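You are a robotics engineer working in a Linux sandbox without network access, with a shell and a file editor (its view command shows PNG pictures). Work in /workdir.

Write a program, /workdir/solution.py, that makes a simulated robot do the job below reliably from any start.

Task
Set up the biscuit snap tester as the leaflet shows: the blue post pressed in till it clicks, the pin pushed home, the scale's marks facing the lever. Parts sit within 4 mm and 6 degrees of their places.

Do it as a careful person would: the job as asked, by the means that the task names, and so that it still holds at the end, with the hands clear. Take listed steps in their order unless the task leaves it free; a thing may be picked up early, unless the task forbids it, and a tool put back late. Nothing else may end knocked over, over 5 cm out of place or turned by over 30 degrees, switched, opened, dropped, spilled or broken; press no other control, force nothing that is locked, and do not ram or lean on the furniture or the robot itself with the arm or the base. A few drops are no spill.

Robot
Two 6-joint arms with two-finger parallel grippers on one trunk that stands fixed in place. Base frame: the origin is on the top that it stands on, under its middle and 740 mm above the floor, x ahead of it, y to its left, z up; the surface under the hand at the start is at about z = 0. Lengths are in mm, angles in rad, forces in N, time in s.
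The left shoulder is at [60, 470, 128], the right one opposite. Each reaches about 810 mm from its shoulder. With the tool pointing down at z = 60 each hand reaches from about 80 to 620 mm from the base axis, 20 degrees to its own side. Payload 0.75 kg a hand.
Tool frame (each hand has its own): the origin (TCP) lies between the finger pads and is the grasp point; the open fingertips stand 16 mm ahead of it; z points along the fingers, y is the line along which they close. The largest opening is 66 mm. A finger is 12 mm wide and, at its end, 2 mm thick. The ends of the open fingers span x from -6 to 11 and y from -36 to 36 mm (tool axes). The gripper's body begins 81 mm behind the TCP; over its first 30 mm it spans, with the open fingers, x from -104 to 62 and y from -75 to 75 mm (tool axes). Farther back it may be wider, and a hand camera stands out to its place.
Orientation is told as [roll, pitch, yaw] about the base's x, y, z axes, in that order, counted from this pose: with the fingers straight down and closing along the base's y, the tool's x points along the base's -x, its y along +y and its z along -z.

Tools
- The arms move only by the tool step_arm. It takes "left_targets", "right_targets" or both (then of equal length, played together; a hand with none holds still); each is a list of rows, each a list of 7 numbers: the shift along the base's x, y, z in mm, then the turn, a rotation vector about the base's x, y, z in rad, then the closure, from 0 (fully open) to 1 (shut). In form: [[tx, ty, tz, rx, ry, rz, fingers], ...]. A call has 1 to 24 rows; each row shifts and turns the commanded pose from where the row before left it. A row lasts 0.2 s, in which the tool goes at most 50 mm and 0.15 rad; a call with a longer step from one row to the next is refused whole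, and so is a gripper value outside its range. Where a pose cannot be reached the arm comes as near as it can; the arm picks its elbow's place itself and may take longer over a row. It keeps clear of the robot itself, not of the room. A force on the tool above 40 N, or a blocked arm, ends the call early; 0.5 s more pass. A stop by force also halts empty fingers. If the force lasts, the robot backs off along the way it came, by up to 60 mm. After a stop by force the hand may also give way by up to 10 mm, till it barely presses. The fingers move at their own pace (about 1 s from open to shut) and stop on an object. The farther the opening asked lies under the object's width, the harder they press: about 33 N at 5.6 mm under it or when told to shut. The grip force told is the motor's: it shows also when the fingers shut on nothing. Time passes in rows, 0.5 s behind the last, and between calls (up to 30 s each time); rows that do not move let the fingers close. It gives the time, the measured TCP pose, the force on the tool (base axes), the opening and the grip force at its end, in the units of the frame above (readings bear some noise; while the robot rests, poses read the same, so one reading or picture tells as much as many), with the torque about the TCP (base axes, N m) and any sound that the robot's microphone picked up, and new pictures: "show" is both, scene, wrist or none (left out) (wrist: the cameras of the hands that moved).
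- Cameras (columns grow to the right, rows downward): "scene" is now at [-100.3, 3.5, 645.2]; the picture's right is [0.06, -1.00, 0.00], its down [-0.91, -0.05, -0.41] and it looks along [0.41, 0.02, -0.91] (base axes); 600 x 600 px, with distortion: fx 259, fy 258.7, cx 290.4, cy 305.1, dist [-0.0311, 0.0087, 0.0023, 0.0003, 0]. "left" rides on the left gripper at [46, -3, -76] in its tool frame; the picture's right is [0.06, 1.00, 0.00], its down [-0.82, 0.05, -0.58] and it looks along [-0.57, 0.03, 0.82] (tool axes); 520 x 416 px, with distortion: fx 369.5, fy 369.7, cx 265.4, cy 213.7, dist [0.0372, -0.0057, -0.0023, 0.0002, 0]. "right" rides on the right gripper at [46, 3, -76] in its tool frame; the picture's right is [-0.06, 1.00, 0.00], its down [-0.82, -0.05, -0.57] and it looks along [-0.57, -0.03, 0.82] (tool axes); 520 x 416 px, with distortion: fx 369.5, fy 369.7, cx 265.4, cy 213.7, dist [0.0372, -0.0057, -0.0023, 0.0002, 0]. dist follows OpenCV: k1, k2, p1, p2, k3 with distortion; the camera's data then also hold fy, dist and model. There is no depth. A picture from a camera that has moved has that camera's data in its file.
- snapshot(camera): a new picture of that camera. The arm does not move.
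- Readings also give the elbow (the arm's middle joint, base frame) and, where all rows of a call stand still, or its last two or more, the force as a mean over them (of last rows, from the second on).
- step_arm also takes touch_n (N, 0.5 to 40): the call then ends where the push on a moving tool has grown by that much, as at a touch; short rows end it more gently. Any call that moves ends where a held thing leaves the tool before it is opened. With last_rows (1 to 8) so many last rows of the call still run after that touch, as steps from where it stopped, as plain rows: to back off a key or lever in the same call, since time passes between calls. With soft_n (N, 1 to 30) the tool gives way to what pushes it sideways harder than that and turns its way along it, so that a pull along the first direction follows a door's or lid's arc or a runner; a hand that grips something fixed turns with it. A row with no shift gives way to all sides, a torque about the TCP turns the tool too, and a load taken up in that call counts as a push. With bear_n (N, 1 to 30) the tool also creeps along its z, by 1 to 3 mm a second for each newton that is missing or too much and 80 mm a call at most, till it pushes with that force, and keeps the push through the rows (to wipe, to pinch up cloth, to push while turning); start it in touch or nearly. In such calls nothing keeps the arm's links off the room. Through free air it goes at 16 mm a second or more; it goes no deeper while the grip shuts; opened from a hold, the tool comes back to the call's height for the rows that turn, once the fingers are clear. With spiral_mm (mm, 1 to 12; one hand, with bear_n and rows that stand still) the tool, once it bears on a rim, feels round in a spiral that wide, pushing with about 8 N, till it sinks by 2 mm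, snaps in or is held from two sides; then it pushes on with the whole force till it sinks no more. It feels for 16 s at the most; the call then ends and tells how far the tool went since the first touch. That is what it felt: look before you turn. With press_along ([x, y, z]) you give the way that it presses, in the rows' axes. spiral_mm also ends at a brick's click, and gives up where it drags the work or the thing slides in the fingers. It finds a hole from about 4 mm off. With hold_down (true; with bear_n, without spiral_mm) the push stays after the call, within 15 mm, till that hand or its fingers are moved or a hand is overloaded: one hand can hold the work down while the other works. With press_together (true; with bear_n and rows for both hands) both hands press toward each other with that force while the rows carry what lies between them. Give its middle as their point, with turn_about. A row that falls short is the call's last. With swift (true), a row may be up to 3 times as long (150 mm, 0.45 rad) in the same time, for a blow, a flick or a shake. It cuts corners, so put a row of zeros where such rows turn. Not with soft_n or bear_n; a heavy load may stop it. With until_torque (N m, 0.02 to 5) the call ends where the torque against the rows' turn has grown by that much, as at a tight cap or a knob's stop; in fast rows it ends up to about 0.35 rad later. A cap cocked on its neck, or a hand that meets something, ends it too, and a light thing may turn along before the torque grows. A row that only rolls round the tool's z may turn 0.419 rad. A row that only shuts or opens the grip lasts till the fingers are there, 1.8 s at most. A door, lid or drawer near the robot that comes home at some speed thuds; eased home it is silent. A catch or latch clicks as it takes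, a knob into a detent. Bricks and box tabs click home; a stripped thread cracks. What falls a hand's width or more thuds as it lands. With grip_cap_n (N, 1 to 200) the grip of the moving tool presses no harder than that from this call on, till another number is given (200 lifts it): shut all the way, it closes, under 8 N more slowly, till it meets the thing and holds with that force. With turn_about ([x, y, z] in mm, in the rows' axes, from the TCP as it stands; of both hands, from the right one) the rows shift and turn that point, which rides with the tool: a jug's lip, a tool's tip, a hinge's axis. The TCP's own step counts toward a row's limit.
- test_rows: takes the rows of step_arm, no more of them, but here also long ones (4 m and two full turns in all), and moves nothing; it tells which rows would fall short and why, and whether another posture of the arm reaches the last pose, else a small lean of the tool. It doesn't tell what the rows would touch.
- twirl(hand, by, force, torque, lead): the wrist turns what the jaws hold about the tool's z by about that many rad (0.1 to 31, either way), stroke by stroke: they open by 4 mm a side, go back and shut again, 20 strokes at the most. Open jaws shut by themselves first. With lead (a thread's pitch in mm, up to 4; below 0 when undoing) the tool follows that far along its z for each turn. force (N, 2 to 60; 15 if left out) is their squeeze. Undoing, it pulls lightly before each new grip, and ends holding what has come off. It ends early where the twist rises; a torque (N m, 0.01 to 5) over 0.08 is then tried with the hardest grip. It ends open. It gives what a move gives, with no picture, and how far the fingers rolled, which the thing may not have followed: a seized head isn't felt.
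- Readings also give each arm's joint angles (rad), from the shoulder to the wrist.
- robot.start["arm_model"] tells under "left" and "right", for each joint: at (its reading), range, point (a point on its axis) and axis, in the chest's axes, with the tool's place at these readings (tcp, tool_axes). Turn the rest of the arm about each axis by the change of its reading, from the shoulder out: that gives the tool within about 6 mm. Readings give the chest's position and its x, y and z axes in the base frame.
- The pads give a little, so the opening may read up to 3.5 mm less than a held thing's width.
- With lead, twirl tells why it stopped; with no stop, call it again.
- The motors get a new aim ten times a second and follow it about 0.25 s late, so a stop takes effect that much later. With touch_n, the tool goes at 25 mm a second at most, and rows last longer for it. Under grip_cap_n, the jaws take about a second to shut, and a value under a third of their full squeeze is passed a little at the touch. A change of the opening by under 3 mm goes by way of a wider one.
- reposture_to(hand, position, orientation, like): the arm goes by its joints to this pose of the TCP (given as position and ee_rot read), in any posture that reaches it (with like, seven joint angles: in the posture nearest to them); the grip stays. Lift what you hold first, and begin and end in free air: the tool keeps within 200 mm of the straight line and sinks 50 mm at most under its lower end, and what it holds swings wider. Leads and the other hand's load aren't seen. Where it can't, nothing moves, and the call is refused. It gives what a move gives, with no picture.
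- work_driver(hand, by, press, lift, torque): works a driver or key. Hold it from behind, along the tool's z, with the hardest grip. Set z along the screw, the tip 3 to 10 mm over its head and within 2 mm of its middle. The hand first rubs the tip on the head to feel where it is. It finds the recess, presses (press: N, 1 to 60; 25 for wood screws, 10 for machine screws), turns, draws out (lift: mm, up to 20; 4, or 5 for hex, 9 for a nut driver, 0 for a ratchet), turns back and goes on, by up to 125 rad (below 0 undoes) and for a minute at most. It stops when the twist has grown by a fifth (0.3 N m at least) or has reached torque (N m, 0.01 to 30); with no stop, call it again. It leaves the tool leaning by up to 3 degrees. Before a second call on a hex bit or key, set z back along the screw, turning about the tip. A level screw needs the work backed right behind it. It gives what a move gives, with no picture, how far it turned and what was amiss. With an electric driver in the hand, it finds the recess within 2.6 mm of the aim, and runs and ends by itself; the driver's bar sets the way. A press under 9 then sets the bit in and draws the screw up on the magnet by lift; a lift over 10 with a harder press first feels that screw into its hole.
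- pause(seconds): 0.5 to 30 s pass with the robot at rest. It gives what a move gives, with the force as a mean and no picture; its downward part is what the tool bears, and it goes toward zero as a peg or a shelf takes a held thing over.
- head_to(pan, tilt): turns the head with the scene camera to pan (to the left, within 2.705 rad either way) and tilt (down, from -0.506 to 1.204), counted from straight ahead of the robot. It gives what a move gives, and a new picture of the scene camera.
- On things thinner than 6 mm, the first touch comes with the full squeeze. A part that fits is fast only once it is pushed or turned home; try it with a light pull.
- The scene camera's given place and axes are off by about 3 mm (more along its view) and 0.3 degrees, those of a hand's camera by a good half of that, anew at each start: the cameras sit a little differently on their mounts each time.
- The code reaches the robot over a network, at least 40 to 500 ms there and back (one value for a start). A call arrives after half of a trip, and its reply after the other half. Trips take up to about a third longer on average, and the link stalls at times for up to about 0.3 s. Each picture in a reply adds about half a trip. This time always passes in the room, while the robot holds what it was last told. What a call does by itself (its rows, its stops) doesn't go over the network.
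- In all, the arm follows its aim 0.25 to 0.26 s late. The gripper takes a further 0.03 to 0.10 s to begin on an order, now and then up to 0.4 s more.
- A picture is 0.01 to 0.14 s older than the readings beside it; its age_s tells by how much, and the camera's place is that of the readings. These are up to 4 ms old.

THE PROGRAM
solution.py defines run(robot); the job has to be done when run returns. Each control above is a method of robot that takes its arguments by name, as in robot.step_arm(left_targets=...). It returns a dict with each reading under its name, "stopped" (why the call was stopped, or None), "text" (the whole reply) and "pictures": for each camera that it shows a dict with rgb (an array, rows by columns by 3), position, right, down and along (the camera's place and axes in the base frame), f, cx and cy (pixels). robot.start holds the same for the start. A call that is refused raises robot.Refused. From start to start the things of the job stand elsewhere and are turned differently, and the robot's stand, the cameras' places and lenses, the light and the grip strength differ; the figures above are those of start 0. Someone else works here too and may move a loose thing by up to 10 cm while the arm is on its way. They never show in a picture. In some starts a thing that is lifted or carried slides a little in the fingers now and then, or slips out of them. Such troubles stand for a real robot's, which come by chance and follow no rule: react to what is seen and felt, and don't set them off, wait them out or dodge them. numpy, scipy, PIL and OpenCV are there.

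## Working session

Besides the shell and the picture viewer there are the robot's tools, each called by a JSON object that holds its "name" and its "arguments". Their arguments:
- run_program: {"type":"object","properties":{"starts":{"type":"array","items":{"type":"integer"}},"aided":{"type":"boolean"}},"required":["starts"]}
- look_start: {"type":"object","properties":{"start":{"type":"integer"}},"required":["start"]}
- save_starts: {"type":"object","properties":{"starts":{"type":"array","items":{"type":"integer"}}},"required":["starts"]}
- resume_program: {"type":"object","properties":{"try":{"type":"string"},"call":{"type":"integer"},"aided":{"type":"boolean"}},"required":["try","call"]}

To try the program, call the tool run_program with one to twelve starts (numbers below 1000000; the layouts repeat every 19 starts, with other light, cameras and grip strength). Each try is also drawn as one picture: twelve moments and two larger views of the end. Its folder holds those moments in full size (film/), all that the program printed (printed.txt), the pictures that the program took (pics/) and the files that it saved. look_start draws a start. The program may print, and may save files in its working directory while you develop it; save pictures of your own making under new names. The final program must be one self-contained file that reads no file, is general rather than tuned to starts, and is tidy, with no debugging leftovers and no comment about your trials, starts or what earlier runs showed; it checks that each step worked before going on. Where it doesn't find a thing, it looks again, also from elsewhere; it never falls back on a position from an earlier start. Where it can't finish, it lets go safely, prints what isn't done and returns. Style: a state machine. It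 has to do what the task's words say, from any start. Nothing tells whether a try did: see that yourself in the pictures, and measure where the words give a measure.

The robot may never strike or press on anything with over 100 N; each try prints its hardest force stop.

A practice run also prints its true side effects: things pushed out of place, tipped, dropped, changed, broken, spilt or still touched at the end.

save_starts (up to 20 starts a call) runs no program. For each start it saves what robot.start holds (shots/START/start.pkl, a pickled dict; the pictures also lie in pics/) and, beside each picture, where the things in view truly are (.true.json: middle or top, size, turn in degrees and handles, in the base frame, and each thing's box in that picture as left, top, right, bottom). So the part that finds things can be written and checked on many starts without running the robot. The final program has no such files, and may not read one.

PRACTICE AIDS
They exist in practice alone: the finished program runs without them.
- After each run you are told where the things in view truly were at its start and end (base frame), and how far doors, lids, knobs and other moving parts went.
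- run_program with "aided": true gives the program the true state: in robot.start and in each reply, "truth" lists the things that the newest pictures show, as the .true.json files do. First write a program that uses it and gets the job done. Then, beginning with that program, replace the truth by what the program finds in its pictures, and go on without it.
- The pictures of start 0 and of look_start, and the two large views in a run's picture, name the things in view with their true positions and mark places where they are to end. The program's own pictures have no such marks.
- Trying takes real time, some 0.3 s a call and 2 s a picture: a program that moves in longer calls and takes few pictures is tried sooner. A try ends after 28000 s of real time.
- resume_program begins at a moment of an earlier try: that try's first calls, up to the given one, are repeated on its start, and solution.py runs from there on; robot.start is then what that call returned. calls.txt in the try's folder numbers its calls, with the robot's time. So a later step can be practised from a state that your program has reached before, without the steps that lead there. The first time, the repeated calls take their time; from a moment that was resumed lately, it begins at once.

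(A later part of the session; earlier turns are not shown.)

```bash
cd /workdir && cat /tmp/pl.txt | tail -60; ps aux | grep -c "dev/pl.py"; wc -l src/*
```

```text
2
    93 src/10_math.py
    60 src/15_kinematics.py
   157 src/20_shapes.py
    59 src/21_models.py
   140 src/22_parts.py
   226 src/30_vision.py
    70 src/40_belief.py
    74 src/45_world.py
   241 src/50_arm.py
   115 src/60_plan.py
   111 src/70_eyes.py
   118 src/75_search.py
   180 src/78_fit.py
   381 src/80_job.py
  2025 total
```

```bash
cd /workdir && cat src/80_job.py
```

```text
# ---------------------------------------------------------------- the state machine

class State(Enum):
    SURVEY = auto()
    CHOOSE = auto()
    CALIBRATE = auto()
    SEEK = auto()
    READ_SCALE = auto()
    APPROACH = auto()
    GRASP = auto()
    CARRY = auto()
    SET_DOWN = auto()
    FIT = auto()
    RELEASE = auto()
    CHECK = auto()
    PRESS_POST = auto()
    RECOVER = auto()
    FINISH = auto()
    END = auto()


class Job:
    """Each state is a method that returns the next state."""

    PLACES = np.array(list(product((110, 300, 490), range(-480, 481, 240), [0])))  # where the hands look for lost things
    MOST_TRIES, MOST_UPSETS, MOST_PRESSES = 10, 20, 3

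    def __init__(self, robot):
        self.robot, self.world = robot, World()
        self.arms = [Arm(robot, self.world, side) for side in ("left", "right")]
        self.planner = Planner(self.world, self.arms)
        self.done, self.doubtful, self.step, self.arm, self.move = [], [], STEPS[0], self.arms[0], None
        self.places = sorted(self.PLACES, key=lambda place: norm(place - self.PLACES.mean(0)))
        self.surveyed = self.scale_read = False
        self.tries = self.upsets = self.presses = 0

    def run(self, state=State.SURVEY):
        while state is not State.END:
            try:
                state = getattr(self, state.name.lower())()
            except (Stopped, self.robot.Refused):
                self.upsets += 1
                state = State.RECOVER if self.upsets <= self.MOST_UPSETS else State.FINISH

    @property
    def part(self):
        return self.step.part

    def use(self, arm):
        """Gives one arm the table, and parks the other."""
        self.arm = self.arms[arm is self.arms[0]]
        self.arm.park()
        self.arm = arm

    def view(self, point, distance, lean=-10, unlike=()):
        """Picks the nearer arm that can look at a point, and returns its pose for that; None if neither can."""
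        for arm in sorted(self.arms, key=lambda arm: norm(arm.chain.shoulder - point) - 150 * (arm is self.arm)):
            tool = viewpoint(arm, point, distance, lean, unlike)
            if tool is not None:
                self.use(arm)
                return tool
        return None

    def lose(self, name):
        """Starts a search for a thing, outward from where it was last."""
        last = self.world.middle(name) * (1, 1, 0)
        self.places = [last] + sorted(self.PLACES, key=lambda place: norm(place - last))
        self.world.missing.add(name)
        self.surveyed, self.scale_read = False, self.scale_read and name != "scale"
        return State.SEEK

    def search(self, sight):
        search = Search(sight)
        for name in THINGS:
            if name in self.world.missing:
                search.find(name)

    def rise(self, tool):
        """How far a tool must go up from around the part till its fingertips are over it."""
        top = carry(self.world.pose(self.part), SHAPES[kind_of(self.part)].point)[:, 2].max()
        return max(top - lowest(tool, hand_balls(66)), 0)

    def lookout(self, tool):
        """The tool raised and drawn back, so that the camera has the whole part in view."""
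        tool = raised(tool, self.rise(tool) + 28)
        camera = carry(tool, self.world.pose(self.arm.camera, self.arm.side)[:3, 3])
        middle = self.world.middle(self.part)
        if self.part == "lever":
            middle = np.r_[tool[:2, 3], middle[2]]
        ray, back = tool[:3, :3] @ rot(-22 * DEG * Y) @ Z, unit(np.cross(Z, tool[:3, 1]))
        aimed = camera + ray * (middle[2] - camera[2]) / ray[2]
        return pose(back * np.clip((middle - aimed) @ back, 0, 110)) @ tool

    def opening(self, tool):
        """As wide an opening around the part as the things beside it allow."""
        width = self.move.hold.width
        room = self.world.room(tool, hand_balls(width + 4), [self.part], 12.0)
        return min(width + 2 * np.clip(room + 1, 3.5, 10), 66)

    def holding(self):
        return max(self.move.hold.width - 5, 1.5) < self.arm.width < self.move.hold.width + 2.5

    def put_back(self):
        self.move.spot = self.planner.parking(self.part, self.arm, self.move.hold)
        return State.FINISH if self.move.spot is None else State.CARRY

    def survey(self):
        """Looks over the table with the head, the arms out of the way."""
        for self.arm in self.arms:
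            self.arm.park()
        for pan in (0, 0.5, -0.5):
            if self.world.missing:
                self.search(overview(self.robot, self.world, pan, 1.0))
        self.surveyed = True
        return State.CHOOSE

    def choose(self):
        """Plans the next move of the first part that is not yet in its place."""
        if self.world.missing - {"leaflet"} and self.places:
            return State.SEEK
        if "pivot" in self.done and not self.world.clicked:
            return State.PRESS_POST if self.presses < self.MOST_PRESSES and self.world.known("pivot") else State.FINISH
        step = next((step for step in STEPS if step.part not in self.done), None)
        if step is None:
            return State.FINISH
        if step is not self.step:
            self.step, self.tries = step, 0
        if not (self.world.known(self.part) and self.world.known(step.host)) or self.tries >= self.MOST_TRIES:
            return State.FINISH
        if self.part == "scale" and not self.scale_read:
            return State.READ_SCALE
        self.move = self.planner.plan(step)
        if self.move is None:
            self.tries += 4
            return self.lose(self.part)
        self.use(self.move.arm)
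        return State.APPROACH if self.arm.calibrated else State.CALIBRATE

    def calibrate(self):
        """Learns the camera's mount from the fingers, and the errors of the joints from a large thing."""
        arm, world, ways, good = self.arm, self.world, [], 0
        for name, lean in product(("base", "holder"), (-15, 10, 0)):
            tool = viewpoint(arm, world.pose(name)[:3, 3], 290, lean, ways) if world.known(name) and good < 2 else None
            if tool is None:
                continue
            ways.append(tool[:3, 0])
            arm.travel(tool, margin=35)
            sight = glance(arm)
            found = match(sight.picture, fingers(66), world.pose(arm.side, arm.camera), spread(2, 0.2))
            if found.score > 0.6:
                sight.trust(arm.side, found)
            good += sight.see_laden(name, world.riders(name), least=0.72)
        arm.calibrated = good > 0
        if arm.calibrated:
            return State.CHOOSE
        self.tries += 3
        world.missing.add("base")
        return State.SURVEY if self.tries < self.MOST_TRIES else State.FINISH

    def seek(self):
        """Looks for what is missing with a hand's camera, at one more place."""
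        tool = self.view(self.places[0], 280, -15)
        if tool is not None:
            if not self.arm.calibrated:
                return State.CALIBRATE
            self.arm.travel(tool)
            self.search(glance(self.arm))
        self.places.pop(0)
        return State.SURVEY if self.world.missing - {"leaflet"} and not self.surveyed else State.CHOOSE

    def read_scale(self):
        """Finds out which side of the scale bears the marks."""
        world, T = self.world, self.world.pose("scale")
        tool = self.view(world.middle("scale"), 220, 5, [T[:3, 0], -T[:3, 0]] + [self.arm.pose[:3, 0]] * self.tries)
        if tool is None:
            return State.FINISH
        if not self.arm.calibrated:
            return State.CALIBRATE
        self.arm.travel(tool)
        self.tries += 1
        sight = glance(self.arm)
        if not sight.see("scale", 4 * SHOVE):
            return self.lose("scale")
        band = sight.sees_band()
        self.scale_read = band is not None
        if self.scale_read and band != (world.pose(self.arm.camera, "scale")[1, 3] < 0):
            world.local["scale"] = world.local["scale"] @ turn(np.pi * Z)
        return State.CHOOSE

    def approach(self):
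        """Looks at the part and its neighbours from close by, and plans again with what shows."""
        arm, world, cradle = self.arm, self.world, self.world.parent[self.part]
        self.tries += 1
        for _ in range(2):
            arm.travel(self.lookout(world.pose(self.part) @ self.move.hold.T))
            sight = glance(arm)
            in_place = cradle not in CRADLES or sight.see_laden(cradle, world.riders(cradle))
            if not sight.see(self.part, spread((8, 8, 0.3), (0.3, 0.3, 12)), least=0.6):
                return self.lose(self.part if in_place or self.tries > 2 else cradle)
            for name in set(world.things([self.part, cradle, *self.done])) & set(THINGS):
                if norm(world.middle(name) - world.middle(self.part)) < 90 + SHAPES[kind_of(name)].radius:
                    sight.see(name, least=0.75)
            before, self.move = self.move.hold.T, self.planner.plan(self.step, arm)
            if self.move is None or self.move.arm is not arm:
                return State.CHOOSE
            if norm(offset(self.move.hold.T, before)[3:]) < 25 * DEG:
                break
        return State.GRASP

    def grasp(self):
        """Lowers the fingers around the part, centres them by sight, shuts them and lifts."""
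        arm, world, hold = self.arm, self.world, self.move.hold
        tool = world.pose(self.part) @ hold.T
        above, opening = raised(tool, self.rise(tool) + 10), self.opening(tool)
        arm.closure = 1 - opening / 66
        arm.glide(raised(above, 6))
        arm.trim(PADS, above @ PADS, (3, 1.5, 5, 2, 3, 2), tries=3)
        arm.glide(raised(tool, 5), pace=0.5)
        if glance(arm).see(self.part, SHOVE, least=0.45):
            arm.trim(PADS, world.pose(self.part) @ hold.T @ PADS, (0.9, 0.6, 0.8, 1.0, 2.0, 1.2))
            arm.shut(12 if self.part == "biscuit" else 200)
            if self.holding():
                arm.load = self.part
                world.attach(self.part, arm.side)
                world.loosen(self.part, about(PADS[:3, 3] - arm.held[:3, 3], spread((0.5, 0.7, 0.4), (1.2, 1.0, 1.5))))
                if Fitting(arm, self.step).engaged():
                    self.move.spot = None
                    return State.FIT
                arm.glide(raised(arm.pose, 22), pace=0.4)
                return State.CARRY
            arm.open(opening)
            self.planner.shun(arm, tool)
        arm.glide(above)
        arm.closure = 0.0
        return State.CHOOSE

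    def carry(self):
        """Takes the part to just before its seat or spot, and looks how it lies in the fingers."""
        arm, world, fitting, final = self.arm, self.world, Fitting(self.arm, self.step), self.move.spot is None
        place, hold = fitting.seat if final else self.move.spot, self.move.hold
        costs = self.planner.costs(self.part, [place], [hold], self.step if final else None)[0, self.arms.index(arm), :, 0]
        twin = KINDS[kind_of(self.part)].twins[costs.argmin()]
        world.local[self.part], hold.T = world.local[self.part] @ twin.T, twin @ hold.T
        arm.travel((fitting.before(self.step.depth + 22) if final else raised(place, 22)) @ inv(arm.held))
        if not self.holding():
            return State.RECOVER
        if not final:
            glance(arm).see_load(arm)
            return State.SET_DOWN
        if fitting.look():
            return State.FIT
        self.lose("base")
        return self.put_back()

    def set_down(self):
        """Lowers the part onto its spot till it sinks no more."""
        arm, spot = self.arm, self.move.spot
        arm.trim(arm.held, raised(spot, 5), (2, 2, 2, 1.2, 1.2, 3), 4)
        for _ in range(5):
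            height = self.world.pose(self.part)[2, 3] - spot[2, 3]
            arm.press(arm.held, raised(spot, min(height - 2, 1)), -0.3 * Z)
            if height < 2.5 and self.world.pose(self.part)[2, 3] - spot[2, 3] > height - 1:
                break
        return State.RELEASE

    def fit(self):
        fitting = Fitting(self.arm, self.step)
        if fitting.run():
            return State.RELEASE
        fitting.back_out()
        fitting.look()
        return State.RELEASE if fitting.engaged(5) else self.put_back()

    def release(self):
        """Lets go and draws the hand back to where it sees the part."""
        arm = self.arm
        arm.ease(-3 * Z * (self.part == "pivot" and self.world.clicked))
        self.world.attach(self.part, None)
        arm.load = None
        arm.open(min(self.opening(arm.pose), self.move.hold.width + 14))
        tool = arm.pose
        arm.glide(raised(tool, self.rise(tool) + 12), pace=0.5)
        arm.closure = 0.0
        side = None
        if self.part == "lever":
            T = self.world.pose("lever")
            side = viewpoint(arm, carry(T, -90 * X), 190, 0, (T[:3, 0], -T[:3, 0]))
        arm.travel(self.lookout(tool) if side is None else side)
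        return State.CHECK

    def check(self):
        """Looks whether the part stayed where it was put."""
        world, step, spot, sight = self.world, self.step, self.move.spot, glance(self.arm)
        if spot is not None:
            world.stand(self.part, pose(offset(world.pose(self.part), spot)[:3] * (1, 1, 0)) @ spot, 2, 4)
            return State.CHOOSE if sight.see(self.part, SHOVE, 6 * SHOVE, least=0.6) else self.lose(self.part)
        fitting = Fitting(self.arm, step)
        loose = {"lever": X, "pin": Y}.get(self.part, 0 * X)  # the way in which nothing but the hand has placed it
        world.put(self.part, step.host, pose(step.seat + loose * fitting.error()[:3]), spread(0.5 + 2 * loose, 0.7))
        if step.host in ("lever", "carrier"):
            world.loosen("lever", spread(0.3, (0.3, 0.5, 0.3)))
        sight.see_laden("base", step.marks)
        if not sight.see(self.part, spread(3, 3), spread((4, 4, 12), 6), least=0.5):
            return self.lose(self.part)
        error = fitting.error()
        misfit = max(norm(error[:3]) / 4, norm(error[3:]) / (6 * DEG), -error[:3] @ loose / 2)
        if misfit < min(0.6 + 0.15 * self.tries, 1):
            self.done.append(self.part)
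        elif misfit < 1.8 and self.tries >= 5:
            self.done.append(self.part)
            self.doubtful.append(self.part)
        return State.CHOOSE

    def press_post(self):
        """Presses on the blue post with the shut fingers till its catch takes."""
        world, self.presses = self.world, self.presses + 1
        costs = self.planner.costs("pivot", [world.pose("pivot")], PRESSES)[0]
        if np.isinf(costs.min()):
            return State.FINISH
        a, twin, k = np.unravel_index(costs.argmin(), costs.shape)
        self.use(self.arms[a])
        arm, tool = self.arm, KINDS["pivot"].twins[twin] @ PRESSES[k].T
        if not arm.calibrated:
            return State.CALIBRATE
        arm.travel(raised(world.pose("pivot") @ tool, 40))
        sight = glance(arm)
        if not (sight.see("base", SHOVE) and sight.see("pivot", spread((1, 1, 8), 3))):
            return self.lose("base")
        top, arm.closure = world.pose("pivot") @ tool @ TIPS, 0.97
        arm.trim(TIPS, raised(top, 4), (2, 2, 2, 3, 3, 5), 4)
        for force in (0.5, 2, 3, 4, 6, 9, 13):
            if not world.clicked:
                arm.press(TIPS, raised(top, min((arm.pose @ TIPS - top)[2, 3] - 3, 0)), -force * Z)
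        arm.glide(raised(arm.pose, 30), pace=0.4)
        arm.closure = 0.0
        if world.clicked:
            world.put("pivot", "base", pose(SEATS["pivot"]), spread(0.4, 0.5))
            self.presses = 0
        return State.CHOOSE

    def recover(self):
        """After a stop or a lost grip: gets the hand free, then goes on from what it still holds."""
        arm, part = self.arm, self.arm.load
        self.planner.shun(arm, arm.pose)
        arm.ease()
        if part and self.holding():
            fitting = Fitting(arm, self.step)
            self.tries += 1
            if fitting.engaged(5):
                return State.RELEASE
            if fitting.engaged(-7):
                fitting.back_out()
            arm.glide(raised(arm.pose, 20), pace=0.4)
            return State.CARRY if self.tries % 3 else self.put_back()
        if part:
            self.world.attach(part, None)
            arm.load = None
        arm.open(arm.width + 10)
        arm.glide(raised(arm.pose, max(120 - lowest(arm.pose, arm.balls()), 20)), pace=0.5)
        arm.closure = 0.0
        return self.lose(part) if part else State.CHOOSE

    def finish(self):
        """Lets go of any load on what lies under it, parks the arms and tells what is left."""
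        for arm in self.arms:
            with suppress(Stopped, self.robot.Refused):
                if arm.load:
                    arm.send([arm.solve(raised(arm.pose, -lowest(arm.pose, arm.balls())))], pace=0.2, touch_n=12)
            with suppress(Stopped, self.robot.Refused):
                arm.load = None
                arm.open(arm.width + 10)
                arm.park()
        left = [step.part for step in STEPS if step.part not in self.done]
        left += [f"{part} (not quite in place)" for part in self.doubtful] + ["the blue post's click"] * (not self.world.clicked)
        print("Not done: " + ", ".join(left) if left else "The tester is set up.")
        return State.END


def run(robot):
    Job(robot).run()
```

```bash
cd /workdir && ps aux | grep "pl.py" | head; cat dev/pl.py; cat src/10_math.py src/15_kinematics.py src/22_parts.py
```

```text
agent     5394  0.0  0.0   4320  2640 ?        S    16:59   0:00 grep pl.py
from lib import *
import json
class A:
    def reaches(s,t): return s.chain.palm_room(t)>0
    def __init__(s,side): s.side=side; s.chain=Chain((60,470 if side=='left' else -470,128))
def truth_world(T,w):
    k=0
    for t in T:
        n,W=tpose(t)
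        if n=='support': k+=1; n='support %d'%k
        if t['tilt']>80:
            W=turn(Z*(-97 if n=='pivot' else t['yaw'])*DEG)@RESTS[n][1]; W[:2,3]+=np.array(t['centre'][:2])-carry(W,SHAPES[n].middle)[:2]
        w.stand(n,W,1,1)
if __name__=='__main__':
  for s in (map(int,sys.argv[1:]) if len(sys.argv)>1 else range(19)):
    w=World(); truth_world(json.load(open(f'shots/{s}/pics/000_scene.true.json'))['things'],w)
    arms=[A('left'),A('right')]
    for a in arms: w.put('stand '+a.side,None,pose(a.chain.shoulder*[1,1,0]),spread(0,0))
    P=Planner(w,arms); out=[]; t0=time.time()
    for st in STEPS:
        txt=st.part[:3]+':'
        for i in range(4):
            m=P.plan(st)
            if m is None: txt+='NONE'; break
            T=w.pose(st.part)@m.hold.T; lean=np.arctan2(-T[2,0],-T[2,2])/DEG
            txt+='%s%.0f(%.1f)'%(m.arm.side[0].upper(),lean,m.cost)
            if m.spot is None: break
            w.stand(st.part,m.spot,1,1); txt+='>[%d,%d]'%tuple(m.spot[:2,3])
        w.put(st.part,st.host,pose(st.seat),spread(1,1))
        if m is None or i or m.cost>1.5: out.append(txt)
    print(s,'%.0fs'%(time.time()-t0),' '.join(out))
"""Sets up the biscuit snap tester, part by part, in the leaflet's order.

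Edge models of the parts are laid onto the camera pictures. One Kalman filter holds where the things are and how far
the arms' readings are off. The state machine at the end (Job) fetches, seats and checks each part.
"""
import re
from contextlib import suppress
from copy import copy
from dataclasses import dataclass
from enum import Enum, auto
from functools import cache
from itertools import product

import cv2
import numpy as np
from scipy.spatial.transform import Rotation

X, Y, Z = np.eye(3)
DEG = np.pi / 180
DOWN = np.diag([-1.0, 1.0, -1.0])


# ---------------------------------------------------------------- poses (4 x 4, mm and rad)

def rot(vector):
    return cv2.Rodrigues(np.array(vector, float))[0]


def rotvec(matrix):
    return Rotation.from_matrix(matrix).as_rotvec()


def pose(position=(0, 0, 0), axes=np.eye(3)):
    T = np.eye(4)
    T[:3, :3], T[:3, 3] = axes, position
    return T


def turn(vector):
    return pose(axes=rot(vector))


def skew(vector):
    return np.cross(np.eye(3), vector)


def inv(T):
    return np.linalg.inv(T)


def carry(T, points):
    """Points taken from the frame T into its parent frame."""
    return np.asarray(points) @ T[:3, :3].T + T[:3, 3]


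def nudge(T, step):
    """T shifted by step[:3] and turned about its own origin by step[3:], in the parent's axes."""
    return pose(T[:3, 3] + step[:3], rot(step[3:]) @ T[:3, :3])


def raised(T, height):
    return pose(height * Z) @ T


def offset(T, origin):
    """The step that nudges origin to T."""
    return np.r_[T[:3, 3] - origin[:3, 3], rotvec(T[:3, :3] @ origin[:3, :3].T)]


def norm(vectors):
    return np.linalg.norm(vectors, axis=-1)


def unit(vectors):
    return vectors / np.maximum(norm(vectors), 1e-9)[..., None]


def ramp(value, low, high):
    return np.clip((value - low) / (high - low), 0, 1)


def spread(shift, angle):
    """Covariance of a pose from its deviations in mm and degrees."""
    return np.diag(np.r_[np.ones(3) * shift, np.ones(3) * angle * DEG] ** 2)


def about(point, cov):
    """Covariance of a pose whose turns go about a point away from its origin."""
    lever = np.eye(6)
    lever[:3, 3:] = skew(point)
    return lever @ cov @ lever.T


# ---------------------------------------------------------------- arm geometry

class Chain:
    """An arm's six joints: waist, shoulder, elbow, forearm roll, wrist pitch, wrist roll."""

    CRANK, UPPER, FORE, HAND, REACH = 59.5, 300.0, 300.0, 200.0, 595.0
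    AXES = (Z, Y, Y, Z, Y, Z)
    LOW = np.array([-2.2, -1.6, 0.57, -2.2, 0.25, -2.9])
    HIGH = np.array([2.2, 1.17, 2.9, 2.2, 2.12, 2.9])
    SPARE = np.array([0.1, 0.03, 0.1, 0.1, 0.06, 0.13])

    def __init__(self, shoulder):
        self.shoulder = np.array(shoulder, float)
        self.links = [pose(shift) for shift in
                      (self.shoulder, 0 * Z, (self.CRANK, 0, self.UPPER), self.FORE * Z, 0 * Z, 0 * Z, self.HAND * Z)]

    def frames(self, q, links):
        """The frame behind each joint, then the tool's."""
        frames = [np.eye(4)]
        for link, axis, angle in zip(links, self.AXES, q):
            frames.append(frames[-1] @ link @ turn(axis * angle))
        return frames[1:] + [frames[-1] @ links[-1]]

    def tool(self, q):
        return self.frames(q, self.links)[-1]

    def wrist(self, T):
        return T[..., :3, 3] - self.HAND * T[..., :3, 2] - self.shoulder

    def joints(self, T):
        """Joint angles for one tool pose or an array of them."""
        x, y, z = np.moveaxis(self.wrist(T), -1, 0)
        upper, crank = np.hypot(self.CRANK, self.UPPER), np.arctan2(self.CRANK, self.UPPER)
        bend = np.arccos(np.clip((x * x + y * y + z * z - upper ** 2 - self.FORE ** 2) / (2 * upper * self.FORE), -1, 1))
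        rise = np.arctan2(np.hypot(x, y), z) - np.arctan2(self.FORE * np.sin(bend), upper + self.FORE * np.cos(bend))
        waist, slope = np.arctan2(y, x), rise + bend
        across = np.stack([-np.sin(waist), np.cos(waist), 0 * waist], -1)
        along = np.stack([np.cos(waist) * np.sin(slope), np.sin(waist) * np.sin(slope), np.cos(slope)], -1)
        M = np.stack([np.cross(across, along), across, along], -2) @ T[..., :3, :3]
        return np.stack([waist, rise - crank, bend + crank, np.arctan2(M[..., 1, 2], M[..., 0, 2]),
                         np.arccos(np.clip(M[..., 2, 2], -1, 1)), np.arctan2(M[..., 2, 1], -M[..., 2, 0])], -1)

    def palm_room(self, T):
        """How far the palm is from where the robot would stop it short of the arm's own stand."""
        return norm(T[..., :3, 3] - 80 * T[..., :3, 2] - self.shoulder + 58 * Z) - 180

    def strain(self, T):
        """A cost that grows near the ends of the arm's reach and is infinite beyond them."""
        q, reach, palm = self.joints(T), norm(self.wrist(T)), self.palm_room(T)
        room = np.minimum(q - self.LOW, self.HIGH - q).min(-1)
        cost = 1.5 * ramp(reach, 540, self.REACH) ** 2 + ramp(reach, 260, 180) + ramp(room, 0.2, 0) + 3 * ramp(palm, 25, -25)
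        return np.where((room > 0) & (palm > -25), cost, np.inf)

    def nearest(self, T):
        """Joint angles that come as near to a tool pose as the arm can."""
        wrist = self.wrist(T)
        beyond = unit(wrist) * max(norm(wrist) - self.REACH - 4, 0)
        return np.clip(self.joints(pose(-beyond) @ T), self.LOW - self.SPARE, self.HIGH + self.SPARE)


# ---------------------------------------------------------------- how the parts are held and where they go

PAD_X, TIP_Z = 3.4, 16.3  # the fingers' middle line and their ends in the tool frame
PADS, TIPS = pose((PAD_X, 0, 8)), pose((PAD_X, 0, TIP_Z))
LEANS = (-45, -35, -25, -15, -5, 5, 12, 19, 26, 33, 39, 45)


@dataclass
class Hold:
    """A way to hold a part: the tool's pose in the part's frame, the width gripped, and how poor a hold it is."""

    T: np.ndarray
    width: float
    cost: float


def holds(width, point, depths, yaws=(0,), back=0.0, cost=0.0, leans=LEANS):
    """Holds whose fingers pass through a point, at every lean; a lean above zero lowers the camera."""
    return [Hold(pose(point, rot(Z * yaw * DEG) @ DOWN) @ pose(back * X, rot(-Y * lean * DEG))
                 @ pose((-PAD_X, 0, depth - TIP_Z)), width, cost + 0.08 * (max(depths) - depth))
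            for yaw, lean, depth in product(yaws, leans, depths)]


def rightings(width, heights, depth, yaw=0):
    """Holds for a part that has fallen over."""
    return [hold for z in heights for hold in holds(width, (0, 0, z), (depth,), (yaw,), 0, 1.5, (-90, -45, 45, 90))]


def spins(axis, count):
    return np.array([turn(axis * 2 * np.pi * k / count) for k in range(count)])


@dataclass
class Kind:
    """A kind of part: the turns that leave it the same, and its holds."""

    twins: np.ndarray
    holds: list


KINDS = {
    "cup": Kind(spins(Z, 2), holds(38, (0, 0, 23), (6, 4), back=14)),
    "support": Kind(spins(Z, 2), holds(12, (0, 0, 35), (5,), back=6) + holds(44, (0, 0, 32), (10,), (90,), cost=0.4)),
    "guide": Kind(spins(Z, 2), holds(28, (0, 0, 52), (16,)) + holds(16, (0, 0, 40), (12,), (90,), cost=0.2)
                  + rightings(28, (10, 25, 42), 2.5) + rightings(16, (10, 36), 7, 90)),
    "pivot": Kind(spins(Z, 2), holds(32, (0, 0, 52), (16,)) + holds(26, (0, 0, 50), (14,), (90,), cost=0.2)
                  + rightings(32, (10, 25, 45), 7) + rightings(26, (10, 45), 10, 90)),
    "biscuit": Kind(spins(Z, 2), holds(29, (0, 0, 5.5), (9, 3), (90,))),
    "lever": Kind(spins(Z, 1), holds(12, (-14, 0, 0), (11,), (0, 180))),
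    "pin": Kind(spins(Y, 36), holds(18, (0, -10, 0), (5,), (90,))),
    "scale": Kind(spins(Z, 1), holds(6, (0, 0, 68), (16,), (0, 180), back=8)
                  + holds(44, (0, 0, 65), (16,), (90, 270), cost=0.4)),
    "carrier": Kind(spins(Z, 24), holds(8, (0, 0, 38), (14,))),
    "large": Kind(spins(Z, 24), holds(50, (0, 0, 6), (4.5, 3, 1.5))),
    "medium": Kind(spins(Z, 24), holds(37, (0, 0, 6), (4.5, 3, 1.5))),
    "small": Kind(spins(Z, 24), holds(28, (0, 0, 6), (4.5, 3, 1.5))),
}
PRESSES = holds(2, (0, 11.4, 87), (0,), (90, 270))  # the shut fingers on a prong of the blue post


@dataclass
class Step:
    """A step of the leaflet: a part, the thing that takes it, its seat there, and its way in from the first touch."""

    part: str
    host: str
    seat: tuple
    depth: float
    marks: tuple = ()  # seated parts to steer by, besides the base
    way: tuple = (0, 0, -1)


STEPS = (
    Step("cup", "base", (0, 0, 8), 12),
    Step("support 1", "base", (0, 31, 8), 12, ("cup",)),
    Step("support 2", "base", (0, -31, 8), 12, ("cup", "support 1")),
    Step("guide", "base", (68, 0, 8), 12, ("support 1", "support 2")),
    Step("pivot", "base", (-115, 0, 8), 12),
    Step("biscuit", "base", (0, 0, 48), 5, ("support 1", "support 2", "guide")),
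    Step("lever", "base", (-11.5, 0, 80), 24, ("pivot", "guide", "support 1", "support 2")),
    Step("pin", "pivot", (0, -16, 72), 38, ("pivot", "lever"), (0, 1, 0)),
    Step("scale", "base", (118, 44, 8), 12, ("guide",)),
    Step("carrier", "lever", (129.5, 0, -3), 12, ("guide", "scale", "lever")),
    Step("large", "carrier", (0, 0, 16), 44, ("guide", "scale", "carrier")),
    Step("medium", "carrier", (0, 0, 28), 32, ("guide", "scale", "large")),
    Step("small", "carrier", (0, 0, 39.8), 20.2, ("guide", "scale", "large", "medium")),
)
SEATS = {step.part: step.seat for step in STEPS}
THINGS = ("base", "leaflet", "holder", "rest", "cup", "scale", "pivot", "guide", "support 1", "support 2",
          "large", "medium", "small", "carrier", "lever", "pin", "biscuit")  # the easiest to find come first


def kind_of(name):
    return name.split()[0]


@cache
def hand_balls(opening):
    """Balls (x, y, z, radius) in the tool frame that cover the fingers, the gripper, its camera and the wrist."""
    balls = [(*(a + (b - a) * share), 0.7 + 5 * share) for finger in fingers(opening).solids
             for b, a in zip(*finger.corners) for share in (0, 0.1, 0.2, 0.35, 0.5, 0.65, 0.8, 1)]
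    balls += [(x, y, -88, 17) for x in (-12, 22) for y in range(-60, 61, 20)]
    balls += [(x, y, z, 17) for x in (-89, -68, -45) for y in (-12, 12) for z in (-98, -125)]
    balls += [(50, y, z, 17) for y in (-10, 10) for z in (-86, -105)]
    return np.array(balls + [(0, 0, z, 38) for z in (-130, -165, -200)])


@cache
def part_balls(kind):
    points = SHAPES[kind].point
    _, first = np.unique(np.round(points / 7), axis=0, return_index=True)
    return np.c_[points[first], np.zeros(len(first))]


def resting(kind, *tilts):
    """The poses in which a part lies on the table when tilted by these rotation vectors (degrees)."""
    poses = [turn(np.array(tilt) * DEG) for tilt in tilts]
    return [pose(-Z * carry(T, SHAPES[kind].point)[:, 2].min()) @ T for T in poses]


RESTS = {
    "cup": resting("cup", 0 * X, 90 * X, 90 * Y),
    "support": resting("support", 0 * X, 90 * X, 90 * Y),
    "guide": resting("guide", 0 * X, 90 * Y, 90 * X),
    "pivot": resting("pivot", 0 * X, 90 * Y, 90 * X),
    "lever": resting("lever", -4.6 * Y),
    "pin": resting("pin", -7.5 * X, 90 * X),
    "scale": resting("scale", 0 * X, 93.6 * X, -93.6 * X),
    "carrier": resting("carrier", 0 * X, 28.6 * X, 116.6 * X),
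}
RESTS.update({kind: [np.eye(4)] for kind in SHAPES if kind not in RESTS})


def headings(kind, rest, pitch):
    """A resting pose turned about the vertical in steps of pitch degrees, without repeats."""
    twins = KINDS[kind].twins if kind in KINDS else spins(Z, 1)
    repeats = ((rest @ twins)[:, 2, :3] @ rest[2, :3] > 0.9999).sum()
    return [turn(Z * angle * DEG) @ rest for angle in np.arange(0, 359 / repeats if repeats < 5 else 1, pitch)]
```

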